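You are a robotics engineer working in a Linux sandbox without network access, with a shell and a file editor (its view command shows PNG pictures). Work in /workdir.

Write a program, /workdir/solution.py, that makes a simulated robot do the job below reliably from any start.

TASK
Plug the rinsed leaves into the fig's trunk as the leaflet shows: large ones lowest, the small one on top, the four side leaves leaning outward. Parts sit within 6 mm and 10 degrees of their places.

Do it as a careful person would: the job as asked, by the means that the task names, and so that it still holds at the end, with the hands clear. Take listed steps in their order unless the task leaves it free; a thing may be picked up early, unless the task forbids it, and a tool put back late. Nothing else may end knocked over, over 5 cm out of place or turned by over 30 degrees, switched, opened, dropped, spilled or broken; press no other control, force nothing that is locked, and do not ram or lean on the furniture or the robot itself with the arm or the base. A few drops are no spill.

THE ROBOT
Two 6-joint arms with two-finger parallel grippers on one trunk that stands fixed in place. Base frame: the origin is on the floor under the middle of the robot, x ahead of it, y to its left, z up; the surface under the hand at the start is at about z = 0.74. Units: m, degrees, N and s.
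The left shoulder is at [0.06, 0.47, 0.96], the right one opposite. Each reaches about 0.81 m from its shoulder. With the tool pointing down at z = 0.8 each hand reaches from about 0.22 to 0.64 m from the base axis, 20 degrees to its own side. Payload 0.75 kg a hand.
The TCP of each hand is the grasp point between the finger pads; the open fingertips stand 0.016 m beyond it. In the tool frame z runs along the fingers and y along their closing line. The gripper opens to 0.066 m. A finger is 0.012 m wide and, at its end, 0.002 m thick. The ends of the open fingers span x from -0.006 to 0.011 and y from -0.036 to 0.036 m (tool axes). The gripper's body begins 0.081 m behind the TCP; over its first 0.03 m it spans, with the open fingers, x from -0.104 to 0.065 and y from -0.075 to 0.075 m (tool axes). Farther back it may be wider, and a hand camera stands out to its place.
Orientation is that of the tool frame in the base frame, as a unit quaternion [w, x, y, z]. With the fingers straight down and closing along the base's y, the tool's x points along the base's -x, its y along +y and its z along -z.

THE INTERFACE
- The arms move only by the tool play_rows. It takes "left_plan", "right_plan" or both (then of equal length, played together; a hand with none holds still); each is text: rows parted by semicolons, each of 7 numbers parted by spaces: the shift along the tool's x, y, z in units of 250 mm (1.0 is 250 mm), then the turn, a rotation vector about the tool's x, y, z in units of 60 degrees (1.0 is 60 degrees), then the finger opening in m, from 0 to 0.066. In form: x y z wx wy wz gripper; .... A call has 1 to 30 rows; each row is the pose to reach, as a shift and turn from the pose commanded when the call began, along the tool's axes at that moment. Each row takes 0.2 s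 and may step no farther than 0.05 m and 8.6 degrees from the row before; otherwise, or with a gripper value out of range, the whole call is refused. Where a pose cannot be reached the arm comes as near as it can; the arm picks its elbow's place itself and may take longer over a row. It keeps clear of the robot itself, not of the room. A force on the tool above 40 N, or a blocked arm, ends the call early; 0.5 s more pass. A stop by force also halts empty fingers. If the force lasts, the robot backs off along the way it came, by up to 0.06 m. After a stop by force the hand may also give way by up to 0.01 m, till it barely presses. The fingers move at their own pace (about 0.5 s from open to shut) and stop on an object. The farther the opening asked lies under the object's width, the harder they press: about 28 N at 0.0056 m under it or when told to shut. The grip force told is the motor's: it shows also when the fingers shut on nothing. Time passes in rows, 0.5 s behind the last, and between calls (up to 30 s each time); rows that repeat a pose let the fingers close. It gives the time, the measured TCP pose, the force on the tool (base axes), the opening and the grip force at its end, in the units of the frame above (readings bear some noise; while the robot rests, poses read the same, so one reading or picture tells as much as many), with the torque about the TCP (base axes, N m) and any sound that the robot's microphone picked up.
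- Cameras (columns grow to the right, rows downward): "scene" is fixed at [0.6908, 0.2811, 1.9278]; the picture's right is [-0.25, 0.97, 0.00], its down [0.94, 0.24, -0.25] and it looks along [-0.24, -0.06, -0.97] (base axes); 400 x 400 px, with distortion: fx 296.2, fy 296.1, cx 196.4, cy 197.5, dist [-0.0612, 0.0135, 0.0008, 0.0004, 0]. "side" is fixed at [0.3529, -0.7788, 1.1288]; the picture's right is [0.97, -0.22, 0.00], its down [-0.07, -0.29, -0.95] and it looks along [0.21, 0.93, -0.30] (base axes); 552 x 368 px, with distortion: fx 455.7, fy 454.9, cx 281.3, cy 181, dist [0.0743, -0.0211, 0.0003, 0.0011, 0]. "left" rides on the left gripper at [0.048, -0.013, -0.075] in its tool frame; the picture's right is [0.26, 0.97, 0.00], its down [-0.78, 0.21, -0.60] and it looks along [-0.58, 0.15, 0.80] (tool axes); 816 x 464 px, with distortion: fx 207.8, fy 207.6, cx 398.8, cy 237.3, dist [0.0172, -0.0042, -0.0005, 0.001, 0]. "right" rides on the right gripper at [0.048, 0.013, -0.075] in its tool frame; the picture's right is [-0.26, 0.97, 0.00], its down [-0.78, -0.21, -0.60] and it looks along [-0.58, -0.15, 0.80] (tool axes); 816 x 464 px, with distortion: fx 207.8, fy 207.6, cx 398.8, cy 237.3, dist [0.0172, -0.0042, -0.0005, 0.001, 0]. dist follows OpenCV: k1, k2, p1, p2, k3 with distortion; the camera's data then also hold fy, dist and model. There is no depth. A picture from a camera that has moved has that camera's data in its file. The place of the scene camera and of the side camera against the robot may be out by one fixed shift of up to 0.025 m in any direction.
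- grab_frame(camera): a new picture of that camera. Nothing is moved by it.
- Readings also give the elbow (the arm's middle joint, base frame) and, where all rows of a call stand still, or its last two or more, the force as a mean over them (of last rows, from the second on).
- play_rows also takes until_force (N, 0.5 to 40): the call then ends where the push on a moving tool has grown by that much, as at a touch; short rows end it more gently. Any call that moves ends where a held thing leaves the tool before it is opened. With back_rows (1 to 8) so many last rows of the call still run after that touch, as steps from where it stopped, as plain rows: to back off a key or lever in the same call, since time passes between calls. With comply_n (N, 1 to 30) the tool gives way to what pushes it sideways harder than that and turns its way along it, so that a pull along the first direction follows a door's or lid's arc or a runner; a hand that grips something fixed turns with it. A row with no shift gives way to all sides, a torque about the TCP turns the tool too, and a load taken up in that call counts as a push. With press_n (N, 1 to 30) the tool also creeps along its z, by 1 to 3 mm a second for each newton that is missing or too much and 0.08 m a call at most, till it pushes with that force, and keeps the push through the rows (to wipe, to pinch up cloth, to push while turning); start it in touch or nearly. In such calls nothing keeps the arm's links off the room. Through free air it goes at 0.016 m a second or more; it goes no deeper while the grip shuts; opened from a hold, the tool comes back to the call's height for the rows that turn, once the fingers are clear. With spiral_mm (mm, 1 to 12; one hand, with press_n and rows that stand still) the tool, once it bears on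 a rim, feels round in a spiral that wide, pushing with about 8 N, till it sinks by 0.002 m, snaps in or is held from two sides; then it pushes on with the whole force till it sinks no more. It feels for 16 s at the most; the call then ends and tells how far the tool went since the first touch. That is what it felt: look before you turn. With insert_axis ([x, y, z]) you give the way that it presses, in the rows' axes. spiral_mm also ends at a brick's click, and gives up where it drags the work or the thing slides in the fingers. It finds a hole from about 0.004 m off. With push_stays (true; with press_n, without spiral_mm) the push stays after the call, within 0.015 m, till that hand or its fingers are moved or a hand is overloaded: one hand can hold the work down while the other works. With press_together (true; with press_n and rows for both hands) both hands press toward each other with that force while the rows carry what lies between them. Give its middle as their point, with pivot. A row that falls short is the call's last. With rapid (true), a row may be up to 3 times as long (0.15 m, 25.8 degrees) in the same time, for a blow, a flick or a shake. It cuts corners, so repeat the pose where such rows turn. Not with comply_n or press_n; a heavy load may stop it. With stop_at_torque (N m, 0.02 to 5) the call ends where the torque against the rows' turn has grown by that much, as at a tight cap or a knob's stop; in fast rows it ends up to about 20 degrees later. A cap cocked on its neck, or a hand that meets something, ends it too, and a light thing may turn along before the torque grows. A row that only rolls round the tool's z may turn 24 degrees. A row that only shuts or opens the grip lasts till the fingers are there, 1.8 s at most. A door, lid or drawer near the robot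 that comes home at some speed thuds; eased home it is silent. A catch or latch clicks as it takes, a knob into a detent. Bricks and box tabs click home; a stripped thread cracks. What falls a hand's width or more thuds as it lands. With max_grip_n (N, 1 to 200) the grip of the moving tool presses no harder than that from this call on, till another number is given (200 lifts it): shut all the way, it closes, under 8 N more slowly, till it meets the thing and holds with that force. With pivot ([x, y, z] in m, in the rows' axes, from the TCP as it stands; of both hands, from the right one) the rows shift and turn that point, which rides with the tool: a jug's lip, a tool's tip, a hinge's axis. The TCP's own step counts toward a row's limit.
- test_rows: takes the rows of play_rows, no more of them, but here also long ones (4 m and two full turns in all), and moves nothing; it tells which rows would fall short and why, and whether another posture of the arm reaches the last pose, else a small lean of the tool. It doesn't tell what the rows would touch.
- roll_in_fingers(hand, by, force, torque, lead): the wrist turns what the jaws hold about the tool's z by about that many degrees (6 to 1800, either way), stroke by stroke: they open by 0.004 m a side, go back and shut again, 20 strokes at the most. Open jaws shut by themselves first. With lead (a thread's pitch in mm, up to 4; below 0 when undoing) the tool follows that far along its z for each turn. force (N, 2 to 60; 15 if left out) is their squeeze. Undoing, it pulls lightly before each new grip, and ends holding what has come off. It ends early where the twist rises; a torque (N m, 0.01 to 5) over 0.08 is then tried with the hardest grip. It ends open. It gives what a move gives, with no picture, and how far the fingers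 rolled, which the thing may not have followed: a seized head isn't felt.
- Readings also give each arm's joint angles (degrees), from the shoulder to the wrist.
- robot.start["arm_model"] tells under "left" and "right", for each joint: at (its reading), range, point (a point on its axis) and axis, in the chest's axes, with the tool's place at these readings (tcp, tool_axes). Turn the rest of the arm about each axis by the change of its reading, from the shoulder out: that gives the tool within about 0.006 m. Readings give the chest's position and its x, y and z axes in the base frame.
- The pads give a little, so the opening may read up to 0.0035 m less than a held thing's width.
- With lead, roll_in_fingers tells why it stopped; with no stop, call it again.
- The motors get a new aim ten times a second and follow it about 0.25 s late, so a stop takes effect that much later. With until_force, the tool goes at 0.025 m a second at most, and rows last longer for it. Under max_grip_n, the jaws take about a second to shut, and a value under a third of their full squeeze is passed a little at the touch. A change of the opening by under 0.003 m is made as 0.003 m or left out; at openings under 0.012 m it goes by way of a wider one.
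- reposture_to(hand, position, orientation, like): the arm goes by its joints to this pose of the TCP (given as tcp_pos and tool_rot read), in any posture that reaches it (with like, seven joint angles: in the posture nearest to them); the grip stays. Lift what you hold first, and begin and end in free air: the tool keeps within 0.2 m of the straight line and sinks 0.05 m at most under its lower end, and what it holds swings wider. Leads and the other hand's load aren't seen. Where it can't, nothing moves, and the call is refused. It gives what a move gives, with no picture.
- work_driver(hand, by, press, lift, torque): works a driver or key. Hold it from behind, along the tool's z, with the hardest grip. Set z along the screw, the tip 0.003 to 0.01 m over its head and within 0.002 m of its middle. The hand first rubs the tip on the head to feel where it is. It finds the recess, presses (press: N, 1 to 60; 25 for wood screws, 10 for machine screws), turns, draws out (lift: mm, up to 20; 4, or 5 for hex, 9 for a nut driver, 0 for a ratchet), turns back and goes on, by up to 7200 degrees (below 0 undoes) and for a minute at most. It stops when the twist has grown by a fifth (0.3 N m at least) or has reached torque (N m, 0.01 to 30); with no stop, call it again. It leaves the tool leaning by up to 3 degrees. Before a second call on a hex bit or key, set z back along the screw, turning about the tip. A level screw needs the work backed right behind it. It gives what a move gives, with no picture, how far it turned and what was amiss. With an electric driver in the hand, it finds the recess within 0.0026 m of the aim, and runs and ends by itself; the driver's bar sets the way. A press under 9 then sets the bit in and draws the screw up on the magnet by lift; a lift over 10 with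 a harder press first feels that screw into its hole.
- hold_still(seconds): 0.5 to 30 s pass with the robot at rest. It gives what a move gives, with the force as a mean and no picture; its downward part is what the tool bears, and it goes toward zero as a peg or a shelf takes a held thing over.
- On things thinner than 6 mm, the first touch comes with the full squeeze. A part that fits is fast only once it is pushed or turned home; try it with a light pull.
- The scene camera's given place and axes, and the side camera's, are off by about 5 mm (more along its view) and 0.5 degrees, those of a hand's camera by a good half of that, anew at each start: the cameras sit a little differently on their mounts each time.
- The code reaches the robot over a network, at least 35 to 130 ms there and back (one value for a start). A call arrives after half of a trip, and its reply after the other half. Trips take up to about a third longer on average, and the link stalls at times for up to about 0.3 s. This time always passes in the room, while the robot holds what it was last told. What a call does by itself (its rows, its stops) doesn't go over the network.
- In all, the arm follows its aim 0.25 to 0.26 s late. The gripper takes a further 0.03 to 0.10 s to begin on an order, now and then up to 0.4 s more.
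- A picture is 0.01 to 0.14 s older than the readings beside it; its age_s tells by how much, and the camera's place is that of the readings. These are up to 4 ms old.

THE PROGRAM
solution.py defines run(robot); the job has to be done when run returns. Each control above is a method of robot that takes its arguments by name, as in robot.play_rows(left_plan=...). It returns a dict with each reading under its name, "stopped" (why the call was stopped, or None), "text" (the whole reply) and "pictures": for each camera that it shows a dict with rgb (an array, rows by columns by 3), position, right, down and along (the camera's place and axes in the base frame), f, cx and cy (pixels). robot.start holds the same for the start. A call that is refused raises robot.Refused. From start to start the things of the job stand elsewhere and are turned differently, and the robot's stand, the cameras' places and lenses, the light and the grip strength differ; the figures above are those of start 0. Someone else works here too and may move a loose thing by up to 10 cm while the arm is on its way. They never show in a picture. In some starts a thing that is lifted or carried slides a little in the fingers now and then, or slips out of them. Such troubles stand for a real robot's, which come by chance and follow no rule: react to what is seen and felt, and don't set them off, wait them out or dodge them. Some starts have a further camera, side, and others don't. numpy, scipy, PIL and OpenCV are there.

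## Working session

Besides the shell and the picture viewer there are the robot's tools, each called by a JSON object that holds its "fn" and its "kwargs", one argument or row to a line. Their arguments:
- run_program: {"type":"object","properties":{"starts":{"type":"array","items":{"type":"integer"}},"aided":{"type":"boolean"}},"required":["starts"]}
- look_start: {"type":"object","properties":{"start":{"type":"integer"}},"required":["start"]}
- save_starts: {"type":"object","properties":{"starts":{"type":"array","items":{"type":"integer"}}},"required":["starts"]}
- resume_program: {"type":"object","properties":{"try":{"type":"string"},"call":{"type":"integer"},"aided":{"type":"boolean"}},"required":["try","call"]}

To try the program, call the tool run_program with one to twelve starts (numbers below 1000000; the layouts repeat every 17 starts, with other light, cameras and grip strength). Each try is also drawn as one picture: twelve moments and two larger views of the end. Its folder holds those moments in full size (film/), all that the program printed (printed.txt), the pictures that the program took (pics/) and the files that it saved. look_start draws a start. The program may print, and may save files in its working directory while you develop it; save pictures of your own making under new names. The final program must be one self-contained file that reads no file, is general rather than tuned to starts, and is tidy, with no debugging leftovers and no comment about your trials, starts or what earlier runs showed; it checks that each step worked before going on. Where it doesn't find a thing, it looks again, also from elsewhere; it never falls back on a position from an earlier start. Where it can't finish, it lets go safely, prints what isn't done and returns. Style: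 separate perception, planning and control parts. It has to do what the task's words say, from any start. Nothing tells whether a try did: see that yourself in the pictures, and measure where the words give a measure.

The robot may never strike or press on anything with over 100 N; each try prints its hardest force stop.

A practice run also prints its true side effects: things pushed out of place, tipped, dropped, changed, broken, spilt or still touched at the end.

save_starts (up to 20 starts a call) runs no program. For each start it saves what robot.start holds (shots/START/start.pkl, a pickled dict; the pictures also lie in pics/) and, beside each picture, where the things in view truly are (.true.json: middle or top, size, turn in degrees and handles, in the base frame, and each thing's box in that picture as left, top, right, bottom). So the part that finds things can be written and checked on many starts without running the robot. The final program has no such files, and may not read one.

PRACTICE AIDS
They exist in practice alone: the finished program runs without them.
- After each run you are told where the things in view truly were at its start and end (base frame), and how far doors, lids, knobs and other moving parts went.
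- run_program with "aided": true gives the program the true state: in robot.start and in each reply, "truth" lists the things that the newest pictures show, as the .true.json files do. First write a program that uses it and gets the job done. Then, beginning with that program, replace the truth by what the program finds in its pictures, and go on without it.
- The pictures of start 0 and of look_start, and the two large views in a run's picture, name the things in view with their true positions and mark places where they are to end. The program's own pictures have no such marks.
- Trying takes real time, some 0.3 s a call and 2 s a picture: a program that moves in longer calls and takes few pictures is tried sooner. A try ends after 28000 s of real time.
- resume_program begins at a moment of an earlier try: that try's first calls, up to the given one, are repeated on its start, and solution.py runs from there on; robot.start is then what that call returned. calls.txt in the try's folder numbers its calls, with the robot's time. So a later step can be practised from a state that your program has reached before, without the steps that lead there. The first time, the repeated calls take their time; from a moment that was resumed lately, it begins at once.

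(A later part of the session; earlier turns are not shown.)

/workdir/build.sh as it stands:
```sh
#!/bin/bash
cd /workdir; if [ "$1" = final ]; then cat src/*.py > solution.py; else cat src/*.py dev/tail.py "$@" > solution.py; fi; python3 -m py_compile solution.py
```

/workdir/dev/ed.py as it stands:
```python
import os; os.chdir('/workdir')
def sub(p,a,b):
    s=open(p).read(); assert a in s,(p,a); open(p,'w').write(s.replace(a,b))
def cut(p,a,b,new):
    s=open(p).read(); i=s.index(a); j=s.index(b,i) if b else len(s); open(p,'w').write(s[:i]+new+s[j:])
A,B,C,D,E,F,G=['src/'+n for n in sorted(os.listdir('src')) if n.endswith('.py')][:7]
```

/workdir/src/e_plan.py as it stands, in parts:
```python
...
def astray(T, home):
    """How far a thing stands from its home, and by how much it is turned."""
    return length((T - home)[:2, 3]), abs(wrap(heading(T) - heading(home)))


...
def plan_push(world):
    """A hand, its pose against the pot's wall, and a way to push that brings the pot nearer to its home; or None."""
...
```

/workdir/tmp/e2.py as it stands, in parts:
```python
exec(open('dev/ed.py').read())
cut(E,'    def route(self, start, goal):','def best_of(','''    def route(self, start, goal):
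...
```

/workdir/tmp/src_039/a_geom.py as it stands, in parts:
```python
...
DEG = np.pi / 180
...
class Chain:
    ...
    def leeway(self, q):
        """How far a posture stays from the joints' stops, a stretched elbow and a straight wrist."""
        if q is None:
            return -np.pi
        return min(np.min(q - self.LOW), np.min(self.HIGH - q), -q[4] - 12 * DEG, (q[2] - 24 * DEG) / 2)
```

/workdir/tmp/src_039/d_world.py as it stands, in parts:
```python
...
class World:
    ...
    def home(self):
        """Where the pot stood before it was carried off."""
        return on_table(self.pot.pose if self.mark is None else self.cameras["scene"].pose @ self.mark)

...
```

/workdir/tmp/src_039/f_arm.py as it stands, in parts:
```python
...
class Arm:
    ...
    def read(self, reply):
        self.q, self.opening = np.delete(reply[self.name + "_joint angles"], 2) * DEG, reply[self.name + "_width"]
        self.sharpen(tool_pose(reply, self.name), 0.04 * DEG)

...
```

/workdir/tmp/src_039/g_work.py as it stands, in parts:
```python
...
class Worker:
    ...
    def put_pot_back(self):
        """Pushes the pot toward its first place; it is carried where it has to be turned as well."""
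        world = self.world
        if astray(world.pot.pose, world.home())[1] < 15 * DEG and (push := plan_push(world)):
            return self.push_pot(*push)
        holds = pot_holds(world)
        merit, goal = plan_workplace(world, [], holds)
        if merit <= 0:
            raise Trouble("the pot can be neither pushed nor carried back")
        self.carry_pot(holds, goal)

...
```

```bash
cd /workdir; cat > tmp/e3.py <<'EOF'
exec(open('dev/ed.py').read())
sub(A,'(q[2] - 24 * DEG) / 2','(q[2] - 27 * DEG) / 2')
sub(G,'''        """Pushes the pot toward its first place; it is carried where it has to be turned as well."""
        world = self.world
        if astray(world.pot.pose, world.home())[1] < 15 * DEG and (push := plan_push(world)):
''','''        """Pushes the pot toward its first place; it is carried where it has to be turned, or where pushing fails."""
        world = self.world
        if astray(world.pot.pose, world.home())[1] < 15 * DEG and self.setbacks % 3 < 2 and (push := plan_push(world)):
''')
EOF
python tmp/e3.py; ./build.sh; awk 'length>120' src/*.py; sed -n 20,62p runs/039_start120/trace.txt | cut -c1-160; python dev/show.py 39:120 15,16 1.2 200
```

```text
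 [c11 t18 r131 cpu37] travel right
   #6 r sees pot: True n341 s0.91 m4 [  1.5 -16.3   4.2   2.3   1.4   4.4]
    glide r [-0.1 -0.   0.9  0.2] F [-4. -5.  2.]
   #7 r sees pot: True n329 s0.96 m0 [-0.8 -0.1  0.1  0.1  0.1 -0. ]
    glide r [ 0.2 -0.2  1.3  0.3] F [-4. -4.  2.]
   #8 r sees pot: True n327 s0.97 m0 [ 0.1  0.1  0.1  0.  -0.  -0.1]
    glide r [-0.1 -0.1  0.9  0.2] F [-4. -5.  2.]
   #9 r sees pot: True n326 s0.95 m0 [-0.   0.3 -0.2  0.1 -0.  -0.1]
    grip r 0 -> 0.0119
    glide r [-0.4 -0.3 -4.7  0.7] F [-5. -3.  0.]
    skim [[0, -1, -1, -2, -3, -4, -5, 0, 14, 9, -7], [13, 17, 22, 28, 36, 42, 43, 37, 23, 10, -1]] [-3.8 -2.1 -6.8  2.4]
 [c31 t74 r173 cpu39] let_go right
    grip r 0.026000000000000002 -> 0.0259
    glide r [ 0.2  0.8 -1.7  0.1] F [ 6.  5. -4.]
    glide r [-0.7  0.2 -0.4  0.3] F [ 6.  2. -4.]
   #10 r sees pot: True n325 s0.92 m4 [ -3.8  -1.4 -10.8  -1.   -2.2   0.4]
[c35 t80 r179 cpu39] draw large leaf of the long block
 [c35 t80 r179 cpu39] take left large leaf of the long block long block
 [c35 t80 r179 cpu39] travel left
   #11 l sees long block: True n470 s0.89 m9 [ -4.  -26.2  15.6   0.7  -4.   -2.9]
    glide l [0.  0.4 0.4 0.2] F [-3.  6.  2.]
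   #12 l sees long block: True n535 s0.87 m0 [ 0.7 -0.6  0.5  0.1 -0.  -0. ]
    glide l [-0.   0.4  0.2  0.3] F [-3.  6.  4.]
   #13 l sees long block: True n537 s0.84 m0 [-0.4  0.5 -0.5  0.1  0.1  0. ]
    glide l [ 1.6 -1.   0.2  0.4] F [-3.  5.  2.]
   #14 l sees long block: True n511 s0.76 m1 [-0.5  0.3  0.4  0.   0.2  0.2]
    settle [ 2.2 -1.2  0.6  0.7] x2 [ 0.4 -0.1  0.1  0.2]
   #15 l sees long block: True n510 s0.78 m0 [-0.1 -0.2 -0.2 -0.1  0.1 -0.1]
    grip l 0 -> 0.0072
    glide l [-1.6  2.1 -8.   0.9] F [ 6. -8. -7.]
   #16 l sees large leaf : True n107 s0.63 m1 [ 0.5  0.3 -0.4 -1.7  0.1 -0.6]
   #16 l sees long block: False n412 s0.19 m6 [ 1.1  0.2  3.5  0.3 -0.4 -0. ]
    glide l [ 0.4 -0.8  3.2  0.4] F [-2.  3.  3.]
 [c51 t108 r222 cpu43] let_go left
    grip l 0.02 -> 0.0202
    glide l [ 0.1  1.  -1.1  0.1] F [ 5. -6. -5.]
    glide l [-1.5  0.8 -1.   0.1] F [ 3. -7. -5.]
Trying again: the large leaf of the long block did not come out of its hole.
[c54 t115 r240 cpu43] recover 
 [c54 t115 r240 cpu43] withdraw left
 [c54 t115 r240 cpu43] rest left
 [c57 t124 r272 cpu43] withdraw right
 [c57 t124 r272 cpu43] rest right
```

View /workdir/tmp/a.png

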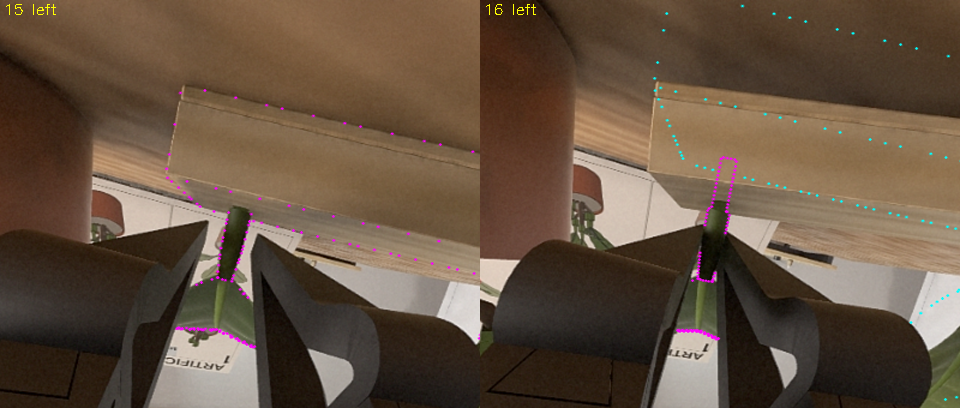

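{"fn": "run_program", "kwargs": {
  "starts": [112,113,96,114,122,123,124,125,126,127,128,129]
}}

```text
start 112: the program ran to its end; ended at 868 s after 575 calls; force stops 0; side effects: none; picture: runs/040_start112/film.png
truly, at the start (base frame, m): potted fig trunk middle [0.602, -0.083, 0.829], turned -124.0 degrees; medium fig leaf middle [0.493, 0.327, 0.8], turned -14.0 degrees; small fig leaf middle [0.446, 0.23, 0.801], turned -14.0 degrees; large fig leaf middle [0.464, 0.118, 0.795], turned -14.0 degrees; large fig leaf middle [0.538, -0.266, 0.795], turned 7.0 degrees; medium fig leaf middle [0.53, -0.373, 0.8], turned 7.0 degrees; drying block middle [0.432, 0.234, 0.751], turned -104.0 degrees; drying block middle [0.486, -0.325, 0.751], turned -83.0 degrees
truly, at the end (base frame, m): potted fig trunk middle [0.582, -0.083, 0.829], turned -125.0 degrees; medium fig leaf middle [0.527, -0.047, 0.923], turned 145.0 degrees; small fig leaf middle [0.569, -0.076, 0.957], turned 145.0 degrees; large fig leaf middle [0.63, -0.011, 0.891], turned 55.0 degrees; large fig leaf middle [0.531, -0.152, 0.891], turned -125.0 degrees; medium fig leaf middle [0.637, -0.118, 0.923], turned -35.0 degrees; drying block middle [0.431, 0.235, 0.751], turned -104.0 degrees; drying block middle [0.485, -0.327, 0.751], turned -83.0 degrees
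#267 undone [] back True [21.  1.] END calls 575 pics 267 t 868.2 real 1519 cpu 169

start 113: the program ran to its end; ended at 864 s after 571 calls; force stops 0; side effects: none; picture: runs/040_start113/film.png
truly, at the start (base frame, m): potted fig trunk middle [0.583, -0.018, 0.829], turned -104.0 degrees; medium fig leaf middle [0.486, 0.242, 0.8], turned -27.0 degrees; small fig leaf middle [0.418, 0.159, 0.801], turned -27.0 degrees; large fig leaf middle [0.411, 0.045, 0.795], turned -27.0 degrees; large fig leaf middle [0.499, -0.191, 0.795], turned -11.0 degrees; medium fig leaf middle [0.458, -0.29, 0.8], turned -11.0 degrees; drying block middle [0.405, 0.165, 0.751], turned -117.0 degrees; drying block middle [0.432, -0.231, 0.751], turned -101.0 degrees
truly, at the end (base frame, m): potted fig trunk middle [0.583, -0.012, 0.829], turned -104.0 degrees; medium fig leaf middle [0.519, 0.002, 0.923], turned 166.0 degrees; small fig leaf middle [0.568, -0.009, 0.957], turned 166.0 degrees; large fig leaf middle [0.602, 0.072, 0.891], turned 76.0 degrees; large fig leaf middle [0.561, -0.096, 0.891], turned -104.0 degrees; medium fig leaf middle [0.647, -0.027, 0.923], turned -14.0 degrees; drying block middle [0.404, 0.165, 0.751], turned -116.0 degrees; drying block middle [0.431, -0.232, 0.751], turned -101.0 degrees
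#202 Trying again: the small leaf of the long block has slid in the fingers.
#262 undone [] back True [5. 0.] END calls 571 pics 262 t 864.1 real 1529 cpu 180

start 96: the program ran to its end; ended at 858 s after 570 calls; force stops 0; side effects: none; picture: runs/040_start96/film.png
truly, at the start (base frame, m): potted fig trunk middle [0.583, -0.018, 0.829], turned -104.0 degrees; medium fig leaf middle [0.486, 0.242, 0.8], turned -27.0 degrees; small fig leaf middle [0.418, 0.159, 0.801], turned -27.0 degrees; large fig leaf middle [0.411, 0.045, 0.795], turned -27.0 degrees; large fig leaf middle [0.499, -0.191, 0.795], turned -11.0 degrees; medium fig leaf middle [0.458, -0.29, 0.8], turned -11.0 degrees; drying block middle [0.405, 0.165, 0.751], turned -117.0 degrees; drying block middle [0.432, -0.231, 0.751], turned -101.0 degrees
truly, at the end (base frame, m): potted fig trunk middle [0.579, -0.013, 0.829], turned -105.0 degrees; medium fig leaf middle [0.516, 0.003, 0.923], turned 165.0 degrees; small fig leaf middle [0.565, -0.01, 0.957], turned 165.0 degrees; large fig leaf middle [0.602, 0.07, 0.891], turned 75.0 degrees; large fig leaf middle [0.555, -0.096, 0.891], turned -105.0 degrees; medium fig leaf middle [0.643, -0.029, 0.923], turned -15.0 degrees; drying block middle [0.404, 0.166, 0.751], turned -117.0 degrees; drying block middle [0.431, -0.232, 0.751], turned -101.0 degrees
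#258 undone [] back True [7. 0.] END calls 570 pics 258 t 858.3 real 1464 cpu 162

start 114: the program ran to its end; ended at 855 s after 557 calls; force stops 0; side effects: none; picture: runs/040_start114/film.png
truly, at the start (base frame, m): potted fig trunk middle [0.628, -0.093, 0.829], turned -60.0 degrees; medium fig leaf middle [0.518, 0.262, 0.8], turned -6.0 degrees; small fig leaf middle [0.483, 0.16, 0.801], turned -6.0 degrees; large fig leaf middle [0.515, 0.051, 0.795], turned -6.0 degrees; large fig leaf middle [0.48, -0.252, 0.795], turned -33.0 degrees; medium fig leaf middle [0.405, -0.328, 0.8], turned -33.0 degrees; drying block middle [0.403, -0.264, 0.751], turned -123.0 degrees
truly, at the end (base frame, m): potted fig trunk middle [0.624, -0.098, 0.829], turned -61.0 degrees; medium fig leaf middle [0.682, -0.067, 0.923], turned 29.0 degrees; small fig leaf middle [0.637, -0.091, 0.957], turned 29.0 degrees; large fig leaf middle [0.583, -0.023, 0.891], turned 119.0 degrees; large fig leaf middle [0.667, -0.174, 0.891], turned -61.0 degrees; medium fig leaf middle [0.567, -0.13, 0.923], turned -151.0 degrees; drying block middle [0.403, -0.264, 0.751], turned -123.0 degrees; drying block middle [0.469, 0.161, 0.751], turned -97.0 degrees
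#246 undone [] back True [5. 0.] END calls 557 pics 246 t 855.2 real 1441 cpu 158

start 122: the program ran to its end; ended at 1220 s after 611 calls; force stops 0; side effects: none; picture: runs/040_start122/film.png
truly, at the start (base frame, m): potted fig trunk middle [0.611, -0.035, 0.829], turned -116.0 degrees; medium fig leaf middle [0.594, 0.341, 0.8], turned -31.0 degrees; small fig leaf middle [0.52, 0.262, 0.801], turned -31.0 degrees; large fig leaf middle [0.503, 0.15, 0.795], turned -31.0 degrees; large fig leaf middle [0.571, -0.225, 0.795], turned 24.0 degrees; medium fig leaf middle [0.596, -0.329, 0.8], turned 24.0 degrees; drying block middle [0.54, -0.297, 0.751], turned -66.0 degrees
truly, at the end (base frame, m): potted fig trunk middle [0.603, -0.026, 0.829], turned -116.0 degrees; medium fig leaf middle [0.544, 0.002, 0.923], turned 154.0 degrees; small fig leaf middle [0.59, -0.02, 0.957], turned 154.0 degrees; large fig leaf middle [0.505, 0.086, 0.749], turned -15.0 degrees; large fig leaf middle [0.565, -0.104, 0.891], turned -116.0 degrees; medium fig leaf middle [0.663, -0.054, 0.923], turned -26.0 degrees; drying block middle [0.508, 0.27, 0.751], turned -121.0 degrees; drying block middle [0.539, -0.297, 0.751], turned -65.0 degrees
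#16 Trying again: the left arm was stopped: stopped in row 5 (left hand): the held thing left the tool; the commanded pose is now the measured one.
#18 Trying again: the right arm was stopped: stopped in row 15 (right hand): the arm was blocked (arm near the robot's body); the commanded pose is now the measured one.
#20 Trying again: the right arm was stopped: it fell short.
#22 Trying again: the right arm was stopped: it fell short.
#25 Trying again: the right arm was stopped: it fell short.
#27 Trying again: the right arm was stopped: it fell short.
#29 Trying again: the right arm was stopped: it fell short.
#31 Trying again: the right arm was stopped: it fell short.
#33 Trying again: the right arm was stopped: it fell short.
#35 Trying again: the right arm was stopped: it fell short.
#44 Trying again: the right arm was stopped: it fell short.
#245 Trying again: the pot is not where it was expected.
#254 undone ['large leaf of the long block'] back True [11.  0.] END calls 611 pics 254 t 1219.6 real 1921 cpu 443

start 123: the program ran to its end; ended at 939 s after 605 calls; force stops 0; side effects: none; picture: runs/040_start123/film.png
truly, at the start (base frame, m): potted fig trunk middle [0.605, -0.067, 0.829], turned -124.0 degrees; medium fig leaf middle [0.534, 0.294, 0.8], turned -10.0 degrees; small fig leaf middle [0.494, 0.194, 0.801], turned -10.0 degrees; large fig leaf middle [0.52, 0.083, 0.795], turned -10.0 degrees; large fig leaf middle [0.564, -0.269, 0.795], turned -28.0 degrees; medium fig leaf middle [0.496, -0.352, 0.8], turned -28.0 degrees; drying block middle [0.488, -0.288, 0.751], turned -118.0 degrees
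truly, at the end (base frame, m): potted fig trunk middle [0.586, -0.067, 0.829], turned -126.0 degrees; medium fig leaf middle [0.531, -0.031, 0.923], turned 144.0 degrees; small fig leaf middle [0.573, -0.061, 0.957], turned 144.0 degrees; large fig leaf middle [0.634, 0.004, 0.891], turned 54.0 degrees; large fig leaf middle [0.536, -0.138, 0.891], turned -126.0 degrees; medium fig leaf middle [0.639, -0.106, 0.923], turned -36.0 degrees; drying block middle [0.479, 0.199, 0.751], turned -100.0 degrees; drying block middle [0.487, -0.288, 0.751], turned -118.0 degrees
#265 undone [] back True [19.  1.] END calls 605 pics 265 t 938.6 real 1558 cpu 174

start 124: the program ran to its end; ended at 832 s after 543 calls; force stops 0; side effects: none; picture: runs/040_start124/film.png
truly, at the start (base frame, m): potted fig trunk middle [0.622, -0.096, 0.829], turned -90.0 degrees; medium fig leaf middle [0.449, 0.302, 0.8], turned 16.0 degrees; small fig leaf middle [0.456, 0.195, 0.801], turned 16.0 degrees; large fig leaf middle [0.527, 0.106, 0.795], turned 16.0 degrees; large fig leaf middle [0.495, -0.252, 0.795], turned -1.0 degrees; medium fig leaf middle [0.472, -0.357, 0.8], turned -1.0 degrees; drying block middle [0.442, 0.191, 0.751], turned -74.0 degrees; drying block middle [0.436, -0.304, 0.751], turned -91.0 degrees
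truly, at the end (base frame, m): potted fig trunk middle [0.619, -0.101, 0.829], turned -91.0 degrees; medium fig leaf middle [0.685, -0.102, 0.923], turned -1.0 degrees; small fig leaf middle [0.634, -0.101, 0.957], turned -1.0 degrees; large fig leaf middle [0.62, -0.015, 0.891], turned 89.0 degrees; large fig leaf middle [0.618, -0.187, 0.891], turned -91.0 degrees; medium fig leaf middle [0.553, -0.1, 0.923], turned 179.0 degrees; drying block middle [0.441, 0.19, 0.751], turned -74.0 degrees; drying block middle [0.436, -0.305, 0.751], turned -91.0 degrees
#236 undone [] back True [6. 1.] END calls 543 pics 236 t 831.8 real 1382 cpu 148

start 125: the program ran to its end; ended at 770 s after 511 calls; force stops 0; side effects: none; picture: runs/040_start125/film.png
truly, at the start (base frame, m): potted fig trunk middle [0.582, -0.028, 0.829], turned -66.0 degrees; medium fig leaf middle [0.513, 0.351, 0.8], turned 18.0 degrees; small fig leaf middle [0.524, 0.244, 0.801], turned 18.0 degrees; large fig leaf middle [0.598, 0.158, 0.795], turned 18.0 degrees; large fig leaf middle [0.546, -0.189, 0.795], turned -27.0 degrees; medium fig leaf middle [0.479, -0.273, 0.8], turned -27.0 degrees; drying block middle [0.47, -0.209, 0.751], turned -117.0 degrees
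truly, at the end (base frame, m): potted fig trunk middle [0.58, -0.032, 0.829], turned -66.0 degrees; medium fig leaf middle [0.64, -0.005, 0.923], turned 24.0 degrees; small fig leaf middle [0.593, -0.026, 0.957], turned 24.0 degrees; large fig leaf middle [0.544, 0.046, 0.891], turned 114.0 degrees; large fig leaf middle [0.616, -0.111, 0.891], turned -66.0 degrees; medium fig leaf middle [0.52, -0.058, 0.923], turned -156.0 degrees; drying block middle [0.469, -0.211, 0.751], turned -117.0 degrees; drying block middle [0.509, 0.24, 0.751], turned -72.0 degrees
#233 undone [] back True [5. 0.] END calls 511 pics 233 t 769.7 real 1364 cpu 146

start 126: the program ran to its end; ended at 901 s after 586 calls; force stops 0; side effects: none; picture: runs/040_start126/film.png
truly, at the start (base frame, m): potted fig trunk middle [0.606, -0.098, 0.829], turned -114.0 degrees; medium fig leaf middle [0.52, 0.344, 0.8], turned 21.0 degrees; small fig leaf middle [0.536, 0.238, 0.801], turned 21.0 degrees; large fig leaf middle [0.615, 0.156, 0.795], turned 21.0 degrees; large fig leaf middle [0.58, -0.29, 0.795], turned -31.0 degrees; medium fig leaf middle [0.509, -0.37, 0.8], turned -31.0 degrees
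truly, at the end (base frame, m): potted fig trunk middle [0.579, -0.078, 0.829], turned -119.0 degrees; medium fig leaf middle [0.521, -0.047, 0.923], turned 151.0 degrees; small fig leaf middle [0.566, -0.071, 0.957], turned 151.0 degrees; large fig leaf middle [0.619, -0.001, 0.891], turned 61.0 degrees; large fig leaf middle [0.538, -0.154, 0.891], turned -119.0 degrees; medium fig leaf middle [0.636, -0.109, 0.923], turned -29.0 degrees; drying block middle [0.504, -0.305, 0.751], turned -121.0 degrees; drying block middle [0.522, 0.234, 0.751], turned -69.0 degrees
#266 undone [] back True [33.  4.] END calls 586 pics 266 t 900.8 real 1574 cpu 187

start 127: the program ran to its end; ended at 762 s after 512 calls; force stops 0; side effects: none; picture: runs/040_start127/film.png
truly, at the start (base frame, m): potted fig trunk middle [0.62, -0.048, 0.829], turned -123.0 degrees; medium fig leaf middle [0.431, 0.319, 0.8], turned 5.0 degrees; small fig leaf middle [0.417, 0.212, 0.801], turned 5.0 degrees; large fig leaf middle [0.471, 0.112, 0.795], turned 5.0 degrees; large fig leaf middle [0.545, -0.227, 0.795], turned -26.0 degrees; medium fig leaf middle [0.48, -0.312, 0.8], turned -26.0 degrees; drying block middle [0.403, 0.211, 0.751], turned -85.0 degrees; drying block middle [0.47, -0.248, 0.751], turned -116.0 degrees
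truly, at the end (base frame, m): potted fig trunk middle [0.599, -0.027, 0.829], turned -124.0 degrees; medium fig leaf middle [0.544, 0.008, 0.923], turned 146.0 degrees; small fig leaf middle [0.587, -0.02, 0.957], turned 146.0 degrees; large fig leaf middle [0.646, 0.045, 0.891], turned 56.0 degrees; large fig leaf middle [0.552, -0.1, 0.891], turned -124.0 degrees; medium fig leaf middle [0.654, -0.062, 0.923], turned -34.0 degrees; drying block middle [0.403, 0.211, 0.751], turned -85.0 degrees; drying block middle [0.469, -0.249, 0.751], turned -117.0 degrees
#239 undone [] back True [29.  1.] END calls 512 pics 239 t 761.6 real 1344 cpu 142

start 128: the program ran to its end; ended at 879 s after 569 calls; force stops 0; side effects: none; picture: runs/040_start128/film.png
truly, at the start (base frame, m): potted fig trunk middle [0.604, -0.066, 0.829], turned -108.0 degrees; medium fig leaf middle [0.517, 0.358, 0.8], turned 31.0 degrees; small fig leaf middle [0.551, 0.256, 0.801], turned 31.0 degrees; large fig leaf middle [0.643, 0.188, 0.795], turned 31.0 degrees; large fig leaf middle [0.588, -0.317, 0.795], turned 36.0 degrees; medium fig leaf middle [0.632, -0.414, 0.8], turned 36.0 degrees
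truly, at the end (base frame, m): potted fig trunk middle [0.579, -0.053, 0.829], turned -122.0 degrees; medium fig leaf middle [0.523, -0.019, 0.923], turned 148.0 degrees; small fig leaf middle [0.566, -0.046, 0.957], turned 148.0 degrees; large fig leaf middle [0.623, 0.021, 0.891], turned 58.0 degrees; large fig leaf middle [0.534, -0.127, 0.891], turned -122.0 degrees; medium fig leaf middle [0.633, -0.09, 0.923], turned -32.0 degrees; drying block middle [0.538, 0.249, 0.751], turned -59.0 degrees
#265 undone [] back True [28. 13.] END calls 569 pics 265 t 879.0 real 1554 cpu 168

start 129: the program ran to its end; ended at 932 s after 596 calls; force stops 0; side effects: none; picture: runs/040_start129/film.png
truly, at the start (base frame, m): potted fig trunk middle [0.602, -0.083, 0.829], turned -124.0 degrees; medium fig leaf middle [0.493, 0.327, 0.8], turned -14.0 degrees; small fig leaf middle [0.446, 0.23, 0.801], turned -14.0 degrees; large fig leaf middle [0.464, 0.118, 0.795], turned -14.0 degrees; large fig leaf middle [0.538, -0.266, 0.795], turned 7.0 degrees; medium fig leaf middle [0.53, -0.373, 0.8], turned 7.0 degrees; drying block middle [0.486, -0.325, 0.751], turned -83.0 degrees
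truly, at the end (base frame, m): potted fig trunk middle [0.576, -0.065, 0.829], turned -127.0 degrees; medium fig leaf middle [0.524, -0.026, 0.923], turned 143.0 degrees; small fig leaf middle [0.565, -0.057, 0.957], turned 143.0 degrees; large fig leaf middle [0.627, 0.005, 0.891], turned 53.0 degrees; large fig leaf middle [0.525, -0.135, 0.891], turned -127.0 degrees; medium fig leaf middle [0.627, -0.107, 0.923], turned -37.0 degrees; drying block middle [0.432, 0.235, 0.751], turned -104.0 degrees; drying block middle [0.487, -0.325, 0.751], turned -83.0 degrees
#276 undone [] back True [31.  3.] END calls 596 pics 276 t 931.6 real 1553 cpu 179
```

```bash
cd /workdir; sed -n 45,175p runs/040_start122/trace.txt | cut -c1-620
```

```text
   #13 l sees long block: True n483 s0.85 m0 [ 0.1  0.1  0.3 -0.   0.1 -0. ]
    glide l [-0.7 -0.6 -0.1  0.2] F [-3.  3.  3.]
   #14 l sees long block: True n487 s0.82 m0 [ 0.   0.2 -0.1 -0.  -0.  -0.1]
    glide l [-0.2 -0.6  0.1  0.1] F [-3.  2.  3.]
   #15 l sees long block: True n471 s0.82 m0 [-0.2  0.1  0.2 -0.   0.1 -0. ]
    grip l 0 -> 0.0072
    glide l [0.4 0.1 0.2 0.2] F [ 2. -2. -6.]
   #16 l sees large leaf : True n101 s0.88 m0 [ 0.4 -0.3  0.   0.2 -0.   0.4]
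   #16 l sees long block: True n458 s0.79 m0 [ 0.3 -0.4 -0.4 -0.  -0.1  0. ]
[c50 t92 r157 cpu29] hand_over large leaf of the long block
 [c50 t92 r159 cpu30] travel left
   !! 51 stopped in row 5 (left hand): the held thing left the tool; the commanded pose is now the measured one | t: 96.4 left_tcp_pos: [0.4531, 0.1403, 0.9125]  left_ft_force: [-0.5, 0.3, -0.7]  left_width: 0.0  left_joint angles: [42.9, 20.6, 0.0, 127.0, 11.0, -42.4, -10.6]  right_tcp_pos: [0.2696, -0.22, 1.075]  right_ft_force: [0.3, -0.5, -0.2]  right_width: 0.0164  right_joint angles: [14.2, -19.0, 0.0, 139.4, -92.3, -72.8, 61.9]  left joints allow a turn about the tool's z of: [160.0, -180.0] chest position: [-0.0, -0.0, 0.9602] chest axes: [[1.0, 0.0, 0.0], [0.0, 1.0, 0.0], [0.0, 0.0, 1.0]] stopped in row 
Trying again: the left arm was stopped: stopped in row 5 (left hand): the held thing left the tool; the commanded pose is now the measured one.
[c51 t96 r177 cpu32] recover 
 [c51 t96 r177 cpu32] withdraw right
 [c51 t96 r177 cpu32] rest right
 [c52 t97 r177 cpu32] withdraw left
    grip l 0.016 -> 0.016
 [c53 t99 r178 cpu32] rest left
 [c55 t104 r181 cpu32] withdraw right
 [c55 t104 r181 cpu32] rest right
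 [c56 t104 r181 cpu32] withdraw left
 [c56 t104 r181 cpu32] rest left
[c57 t105 r182 cpu32] survey 
   #17 s sees pot: True n94 s0.76 m0 [ 0.8  0.7  0.5 -0.1  0.   0. ]
   #17 s sees long block: True n167 s0.90 m0 [ 0.  -0.1  0.3  0.  -0.   0. ]
   #17 s sees short block: True n186 s0.80 m0 [-0.3  0.   0.7 -0.1  0.  -0. ]
[c58 t105 r185 cpu32] plant large leaf of the long block
[c58 t105 r185 cpu32] pick_up large leaf of the long block
[c58 t105 r185 cpu32] find_fallen large leaf of the long block
   #18 s sees large leaf : False n50 s0.44 m0 [-0.2 -5.1  5.4 -1.   3.7  2.1]
[c59 t105 r227 cpu57] search large leaf of the long block
 [c59 t105 r227 cpu57] view right
   !! 60 stopped in row 15 (right hand): the arm was blocked (arm near the robot's body); the commanded pose is now the measured one | t: 134.2 left_tcp_pos: [0.2687, 0.2207, 1.0766]  left_ft_force: [-1.0, -0.3, -0.1]  left_width: 0.016  left_joint angles: [14.2, -19.4, 0.0, 139.4, -92.4, -72.8, 61.6]  right_tcp_pos: [0.1551, -0.357, 0.9307]  right_ft_force: [-3.0, -1.7, -0.8]  right_width: 0.058  right_joint angles: [9.4, -35.3, 0.0, 152.3, -150.2, -75.1, 15.6]  right joints allow a turn about the tool's z of: [160.0, -190.0] chest position: [-0.0, -0.0, 0.9602] chest axes: [[1.0, 0.0, 0.0], [0.0, 1.0, 0.0], [0.
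Trying again: the right arm was stopped: stopped in row 15 (right hand): the arm was blocked (arm near the robot's body); the commanded pose is now the measured one.
[c60 t134 r241 cpu57] recover 
 [c60 t134 r241 cpu57] withdraw left
 [c60 t134 r241 cpu57] rest left
 [c61 t135 r242 cpu57] withdraw right
 [c61 t135 r242 cpu57] rest right
 [c63 t139 r244 cpu57] withdraw left
 [c63 t139 r244 cpu57] rest left
 [c64 t140 r244 cpu57] withdraw right
 [c64 t140 r244 cpu57] rest right
[c65 t141 r245 cpu57] survey 
   #19 s sees pot: True n97 s0.75 m0 [ 0.  -0.1  0.1 -0.1  0.   0. ]
   #19 s sees long block: True n170 s0.89 m0 [ 0.   0.  -0.2  0.  -0.   0. ]
   #19 s sees short block: True n176 s0.81 m0 [-0.1 -0.   0.4 -0.1  0.1 -0. ]
[c66 t141 r246 cpu58] plant large leaf of the long block
[c66 t141 r246 cpu58] pick_up large leaf of the long block
[c66 t141 r246 cpu58] find_fallen large leaf of the long block
   #20 s sees large leaf : False n76 s0.41 m1 [ -2.3 -11.4  15.2  -3.7   8.1   6.8]
[c67 t141 r283 cpu82] search large leaf of the long block
 [c67 t141 r283 cpu82] view right
   !! 68 None | t: 169.2 left_tcp_pos: [0.2692, 0.2201, 1.0758]  left_ft_force: [-0.8, 0.8, 0.5]  left_width: 0.016  left_joint angles: [14.3, -19.4, 0.0, 139.6, -92.1, -72.4, 61.8]  right_tcp_pos: [0.1893, -0.4567, 0.9077]  right_ft_force: [0.8, 0.6, 0.6]  right_width: 0.058  right_joint angles: [-26.5, -17.2, 0.0, 147.0, -159.2, -79.3, 4.1]  right hand out of reach, approached as far as the arm can: row 12 (row 12: the arm would meet the robot's body; short by 0.006 m and 1.0 degrees) right joints allow a turn about the tool's z of: [10.0, -130.0] chest position: [-0.0, -0.0, 0.9602] chest axes: [[1.0, 0.0, 0.0
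Trying again: the right arm was stopped: it fell short.
[c68 t169 r299 cpu82] recover 
 [c68 t169 r299 cpu82] withdraw left
 [c68 t169 r299 cpu82] rest left
 [c69 t170 r300 cpu82] withdraw right
 [c69 t170 r300 cpu82] rest right
 [c71 t174 r303 cpu82] withdraw left
 [c71 t174 r303 cpu82] rest left
 [c72 t175 r303 cpu82] withdraw right
 [c72 t175 r303 cpu82] rest right
[c73 t176 r304 cpu82] survey 
   #21 s sees pot: True n97 s0.73 m0 [ 0.  -0.1  0.1 -0.1  0.   0. ]
   #21 s sees long block: True n169 s0.87 m0 [ 0. -0.  0.  0. -0.  0.]
   #21 s sees short block: True n186 s0.82 m0 [-0.  -0.   0.1 -0.1  0.  -0. ]
[c74 t176 r305 cpu83] plant large leaf of the long block
[c74 t176 r305 cpu83] pick_up large leaf of the long block
[c74 t176 r305 cpu83] find_fallen large leaf of the long block
   #22 s sees large leaf : False n62 s0.50 m0 [-4.5 -1.2  8.4 -0.9  4.6  2.8]
[c75 t176 r343 cpu107] search large leaf of the long block
 [c75 t176 r343 cpu107] view right
   !! 76 None | t: 204.0 left_tcp_pos: [0.2692, 0.22, 1.0758]  left_ft_force: [-0.2, -0.5, 0.4]  left_width: 0.016  left_joint angles: [14.4, -19.4, 0.0, 139.6, -92.1, -72.4, 61.8]  right_tcp_pos: [0.1628, -0.374, 0.9066]  right_ft_force: [3.2, 0.2, 0.5]  right_width: 0.058  right_joint angles: [12.5, -25.1, 0.0, 149.9, -158.0, -72.6, 23.7]  right hand out of reach, approached as far as the arm can: row 13 (row 13: the arm would meet the robot's body; short by 0.011 m and 4.0 degrees) right joints allow a turn about the tool's z of: [10.0, -180.0] chest position: [-0.0, -0.0, 0.9602] chest axes: [[1.0, 0.0, 0.0],
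Trying again: the right arm was stopped: it fell short.
[c76 t204 r360 cpu107] recover 
 [c76 t204 r360 cpu107] withdraw left
 [c76 t204 r360 cpu107] rest left
 [c77 t205 r361 cpu107] withdraw right
 [c77 t205 r361 cpu107] rest right
 [c79 t209 r364 cpu107] withdraw left
 [c79 t209 r364 cpu107] rest left
 [c80 t210 r364 cpu107] withdraw right
 [c80 t210 r364 cpu107] rest right
[c81 t211 r365 cpu107] survey 
   #23 s sees pot: True n98 s0.73 m0 [ 0.  -0.   0.1 -0.   0.   0. ]
   #23 s sees long block: True n167 s0.87 m0 [ 0.  -0.   0.1  0.  -0.   0. ]
   #23 s sees short block: True n178 s0.85 m0 [-0.  -0.1 -0.  -0.1 -0.  -0. ]
[c82 t211 r368 cpu108] plant large leaf of the long block
[c82 t211 r368 cpu108] pick_up large leaf of the long block
[c82 t211 r368 cpu108] find_fallen large leaf of the long block
   #24 s sees large leaf : False n46 s0.46 m0 [ 0.2 -4.   3.2 -1.3  2.4  1.3]
[c83 t211 r410 cpu132] search large leaf of the long block
 [c83 t211 r410 cpu132] view right
 [c85 t240 r425 cpu132] rest right
 [c86 t244 r428 cpu132] view right
   !! 87 None | t: 247.3 left_tcp_pos: [0.2691, 0.2202, 1.0756]  left_ft_force: [-0.6, 0.3, 0.9]  left_width: 0.016  left_joint angles: [14.3, -19.4, 0.0, 139.6, -92.1, -72.4, 61.8]  right_tcp_pos: [0.1736, -0.392, 0.9119]  right_ft_force: [3.9, 0.1, -1.0]  right_width: 0.058  right_joint angles: [-4.4, -27.9, 0.0, 152.2, -153.3, -74.4, 26.3]  right hand out of reach, approached as far as the arm can: row 12 (row 12: the arm would meet the robot's body; short by 0.024 m and 6.0 degrees) right joints allow a turn about the tool's z of: [0.0, -180.0] chest position: [-0.0, -0.0, 0.9602] chest axes: [[1.0, 0.0, 0.0]
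Trying again: the right arm was stopped: it fell short.
[c87 t247 r431 cpu133] recover 
 [c87 t247 r431 cpu133] withdraw left
 [c87 t247 r431 cpu133] rest left
 [c88 t248 r431 cpu133] withdraw right
 [c88 t248 r431 cpu133] rest right
 [c90 t252 r433 cpu133] withdraw left
 [c90 t252 r433 cpu133] rest left
 [c91 t253 r433 cpu133] withdraw right
 [c91 t253 r433 cpu133] rest right
[c92 t254 r434 cpu133] survey 
   #26 s sees pot: True n99 s0.73 m0 [-0. -0.  0. -0.  0.  0.]
   #26 s sees long block: True n162 s0.88 m0 [ 0.  -0.   0.1  0.  -0.  -0. ]
   #26 s sees short block: True n180 s0.85 m0 [-0.  -0.1 -0.1 -0.1  0.  -0. ]
[c93 t254 r435 cpu133] plant large leaf of the long block
[c93 t254 r435 cpu133] pick_up large leaf of the long block
[c93 t254 r435 cpu133] find_fallen large leaf of the long block
   #27 s sees large leaf : False n48 s0.29 m0 [-7.8  3.   7.5 -2.9  3.6  2.5]
[c94 t254 r489 cpu159] search large leaf of the long block
 [c94 t254 r489 cpu159] view right
   !! 95 None | t: 283.4 left_tcp_pos: [0.2692, 0.2203, 1.0754]  left_ft_force: [-0.5, -0.1, 0.4]  left_width: 0.016  left_joint angles: [14.3, -19.4, 0.0, 139.6, -92.1, -72.5, 61.8]  right_tcp_pos: [0.1573, -0.3677, 0.9069]  right_ft_force: [2.6, 0.8, 1.7]  right_width: 0.058  right_joint angles: [13.5, -27.9, 0.0, 151.6, -156.1, -71.4, 42.2]  right hand out of reach, approached as far as the arm can: row 12 (row 12: the arm would meet the robot's body; short by 0.013 m and 4.0 degrees) right joints allow a turn about the tool's z of: [130.0, -210.0] chest position: [-0.0, -0.0, 0.9602] chest axes: [[1.0, 0.0, 0
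Trying again: the right arm was stopped: it fell short.
[c95 t283 r501 cpu159] recover 
 [c95 t283 r501 cpu159] withdraw left
 [c95 t283 r501 cpu159] rest left
 [c96 t284 r501 cpu159] withdraw right
 [c96 t284 r501 cpu159] rest right
 [c98 t288 r503 cpu159] withdraw left
 [c98 t288 r503 cpu159] rest left
 [c99 t289 r504 cpu159] withdraw right
 [c99 t289 r504 cpu159] rest right
[c100 t290 r504 cpu159] survey 
```

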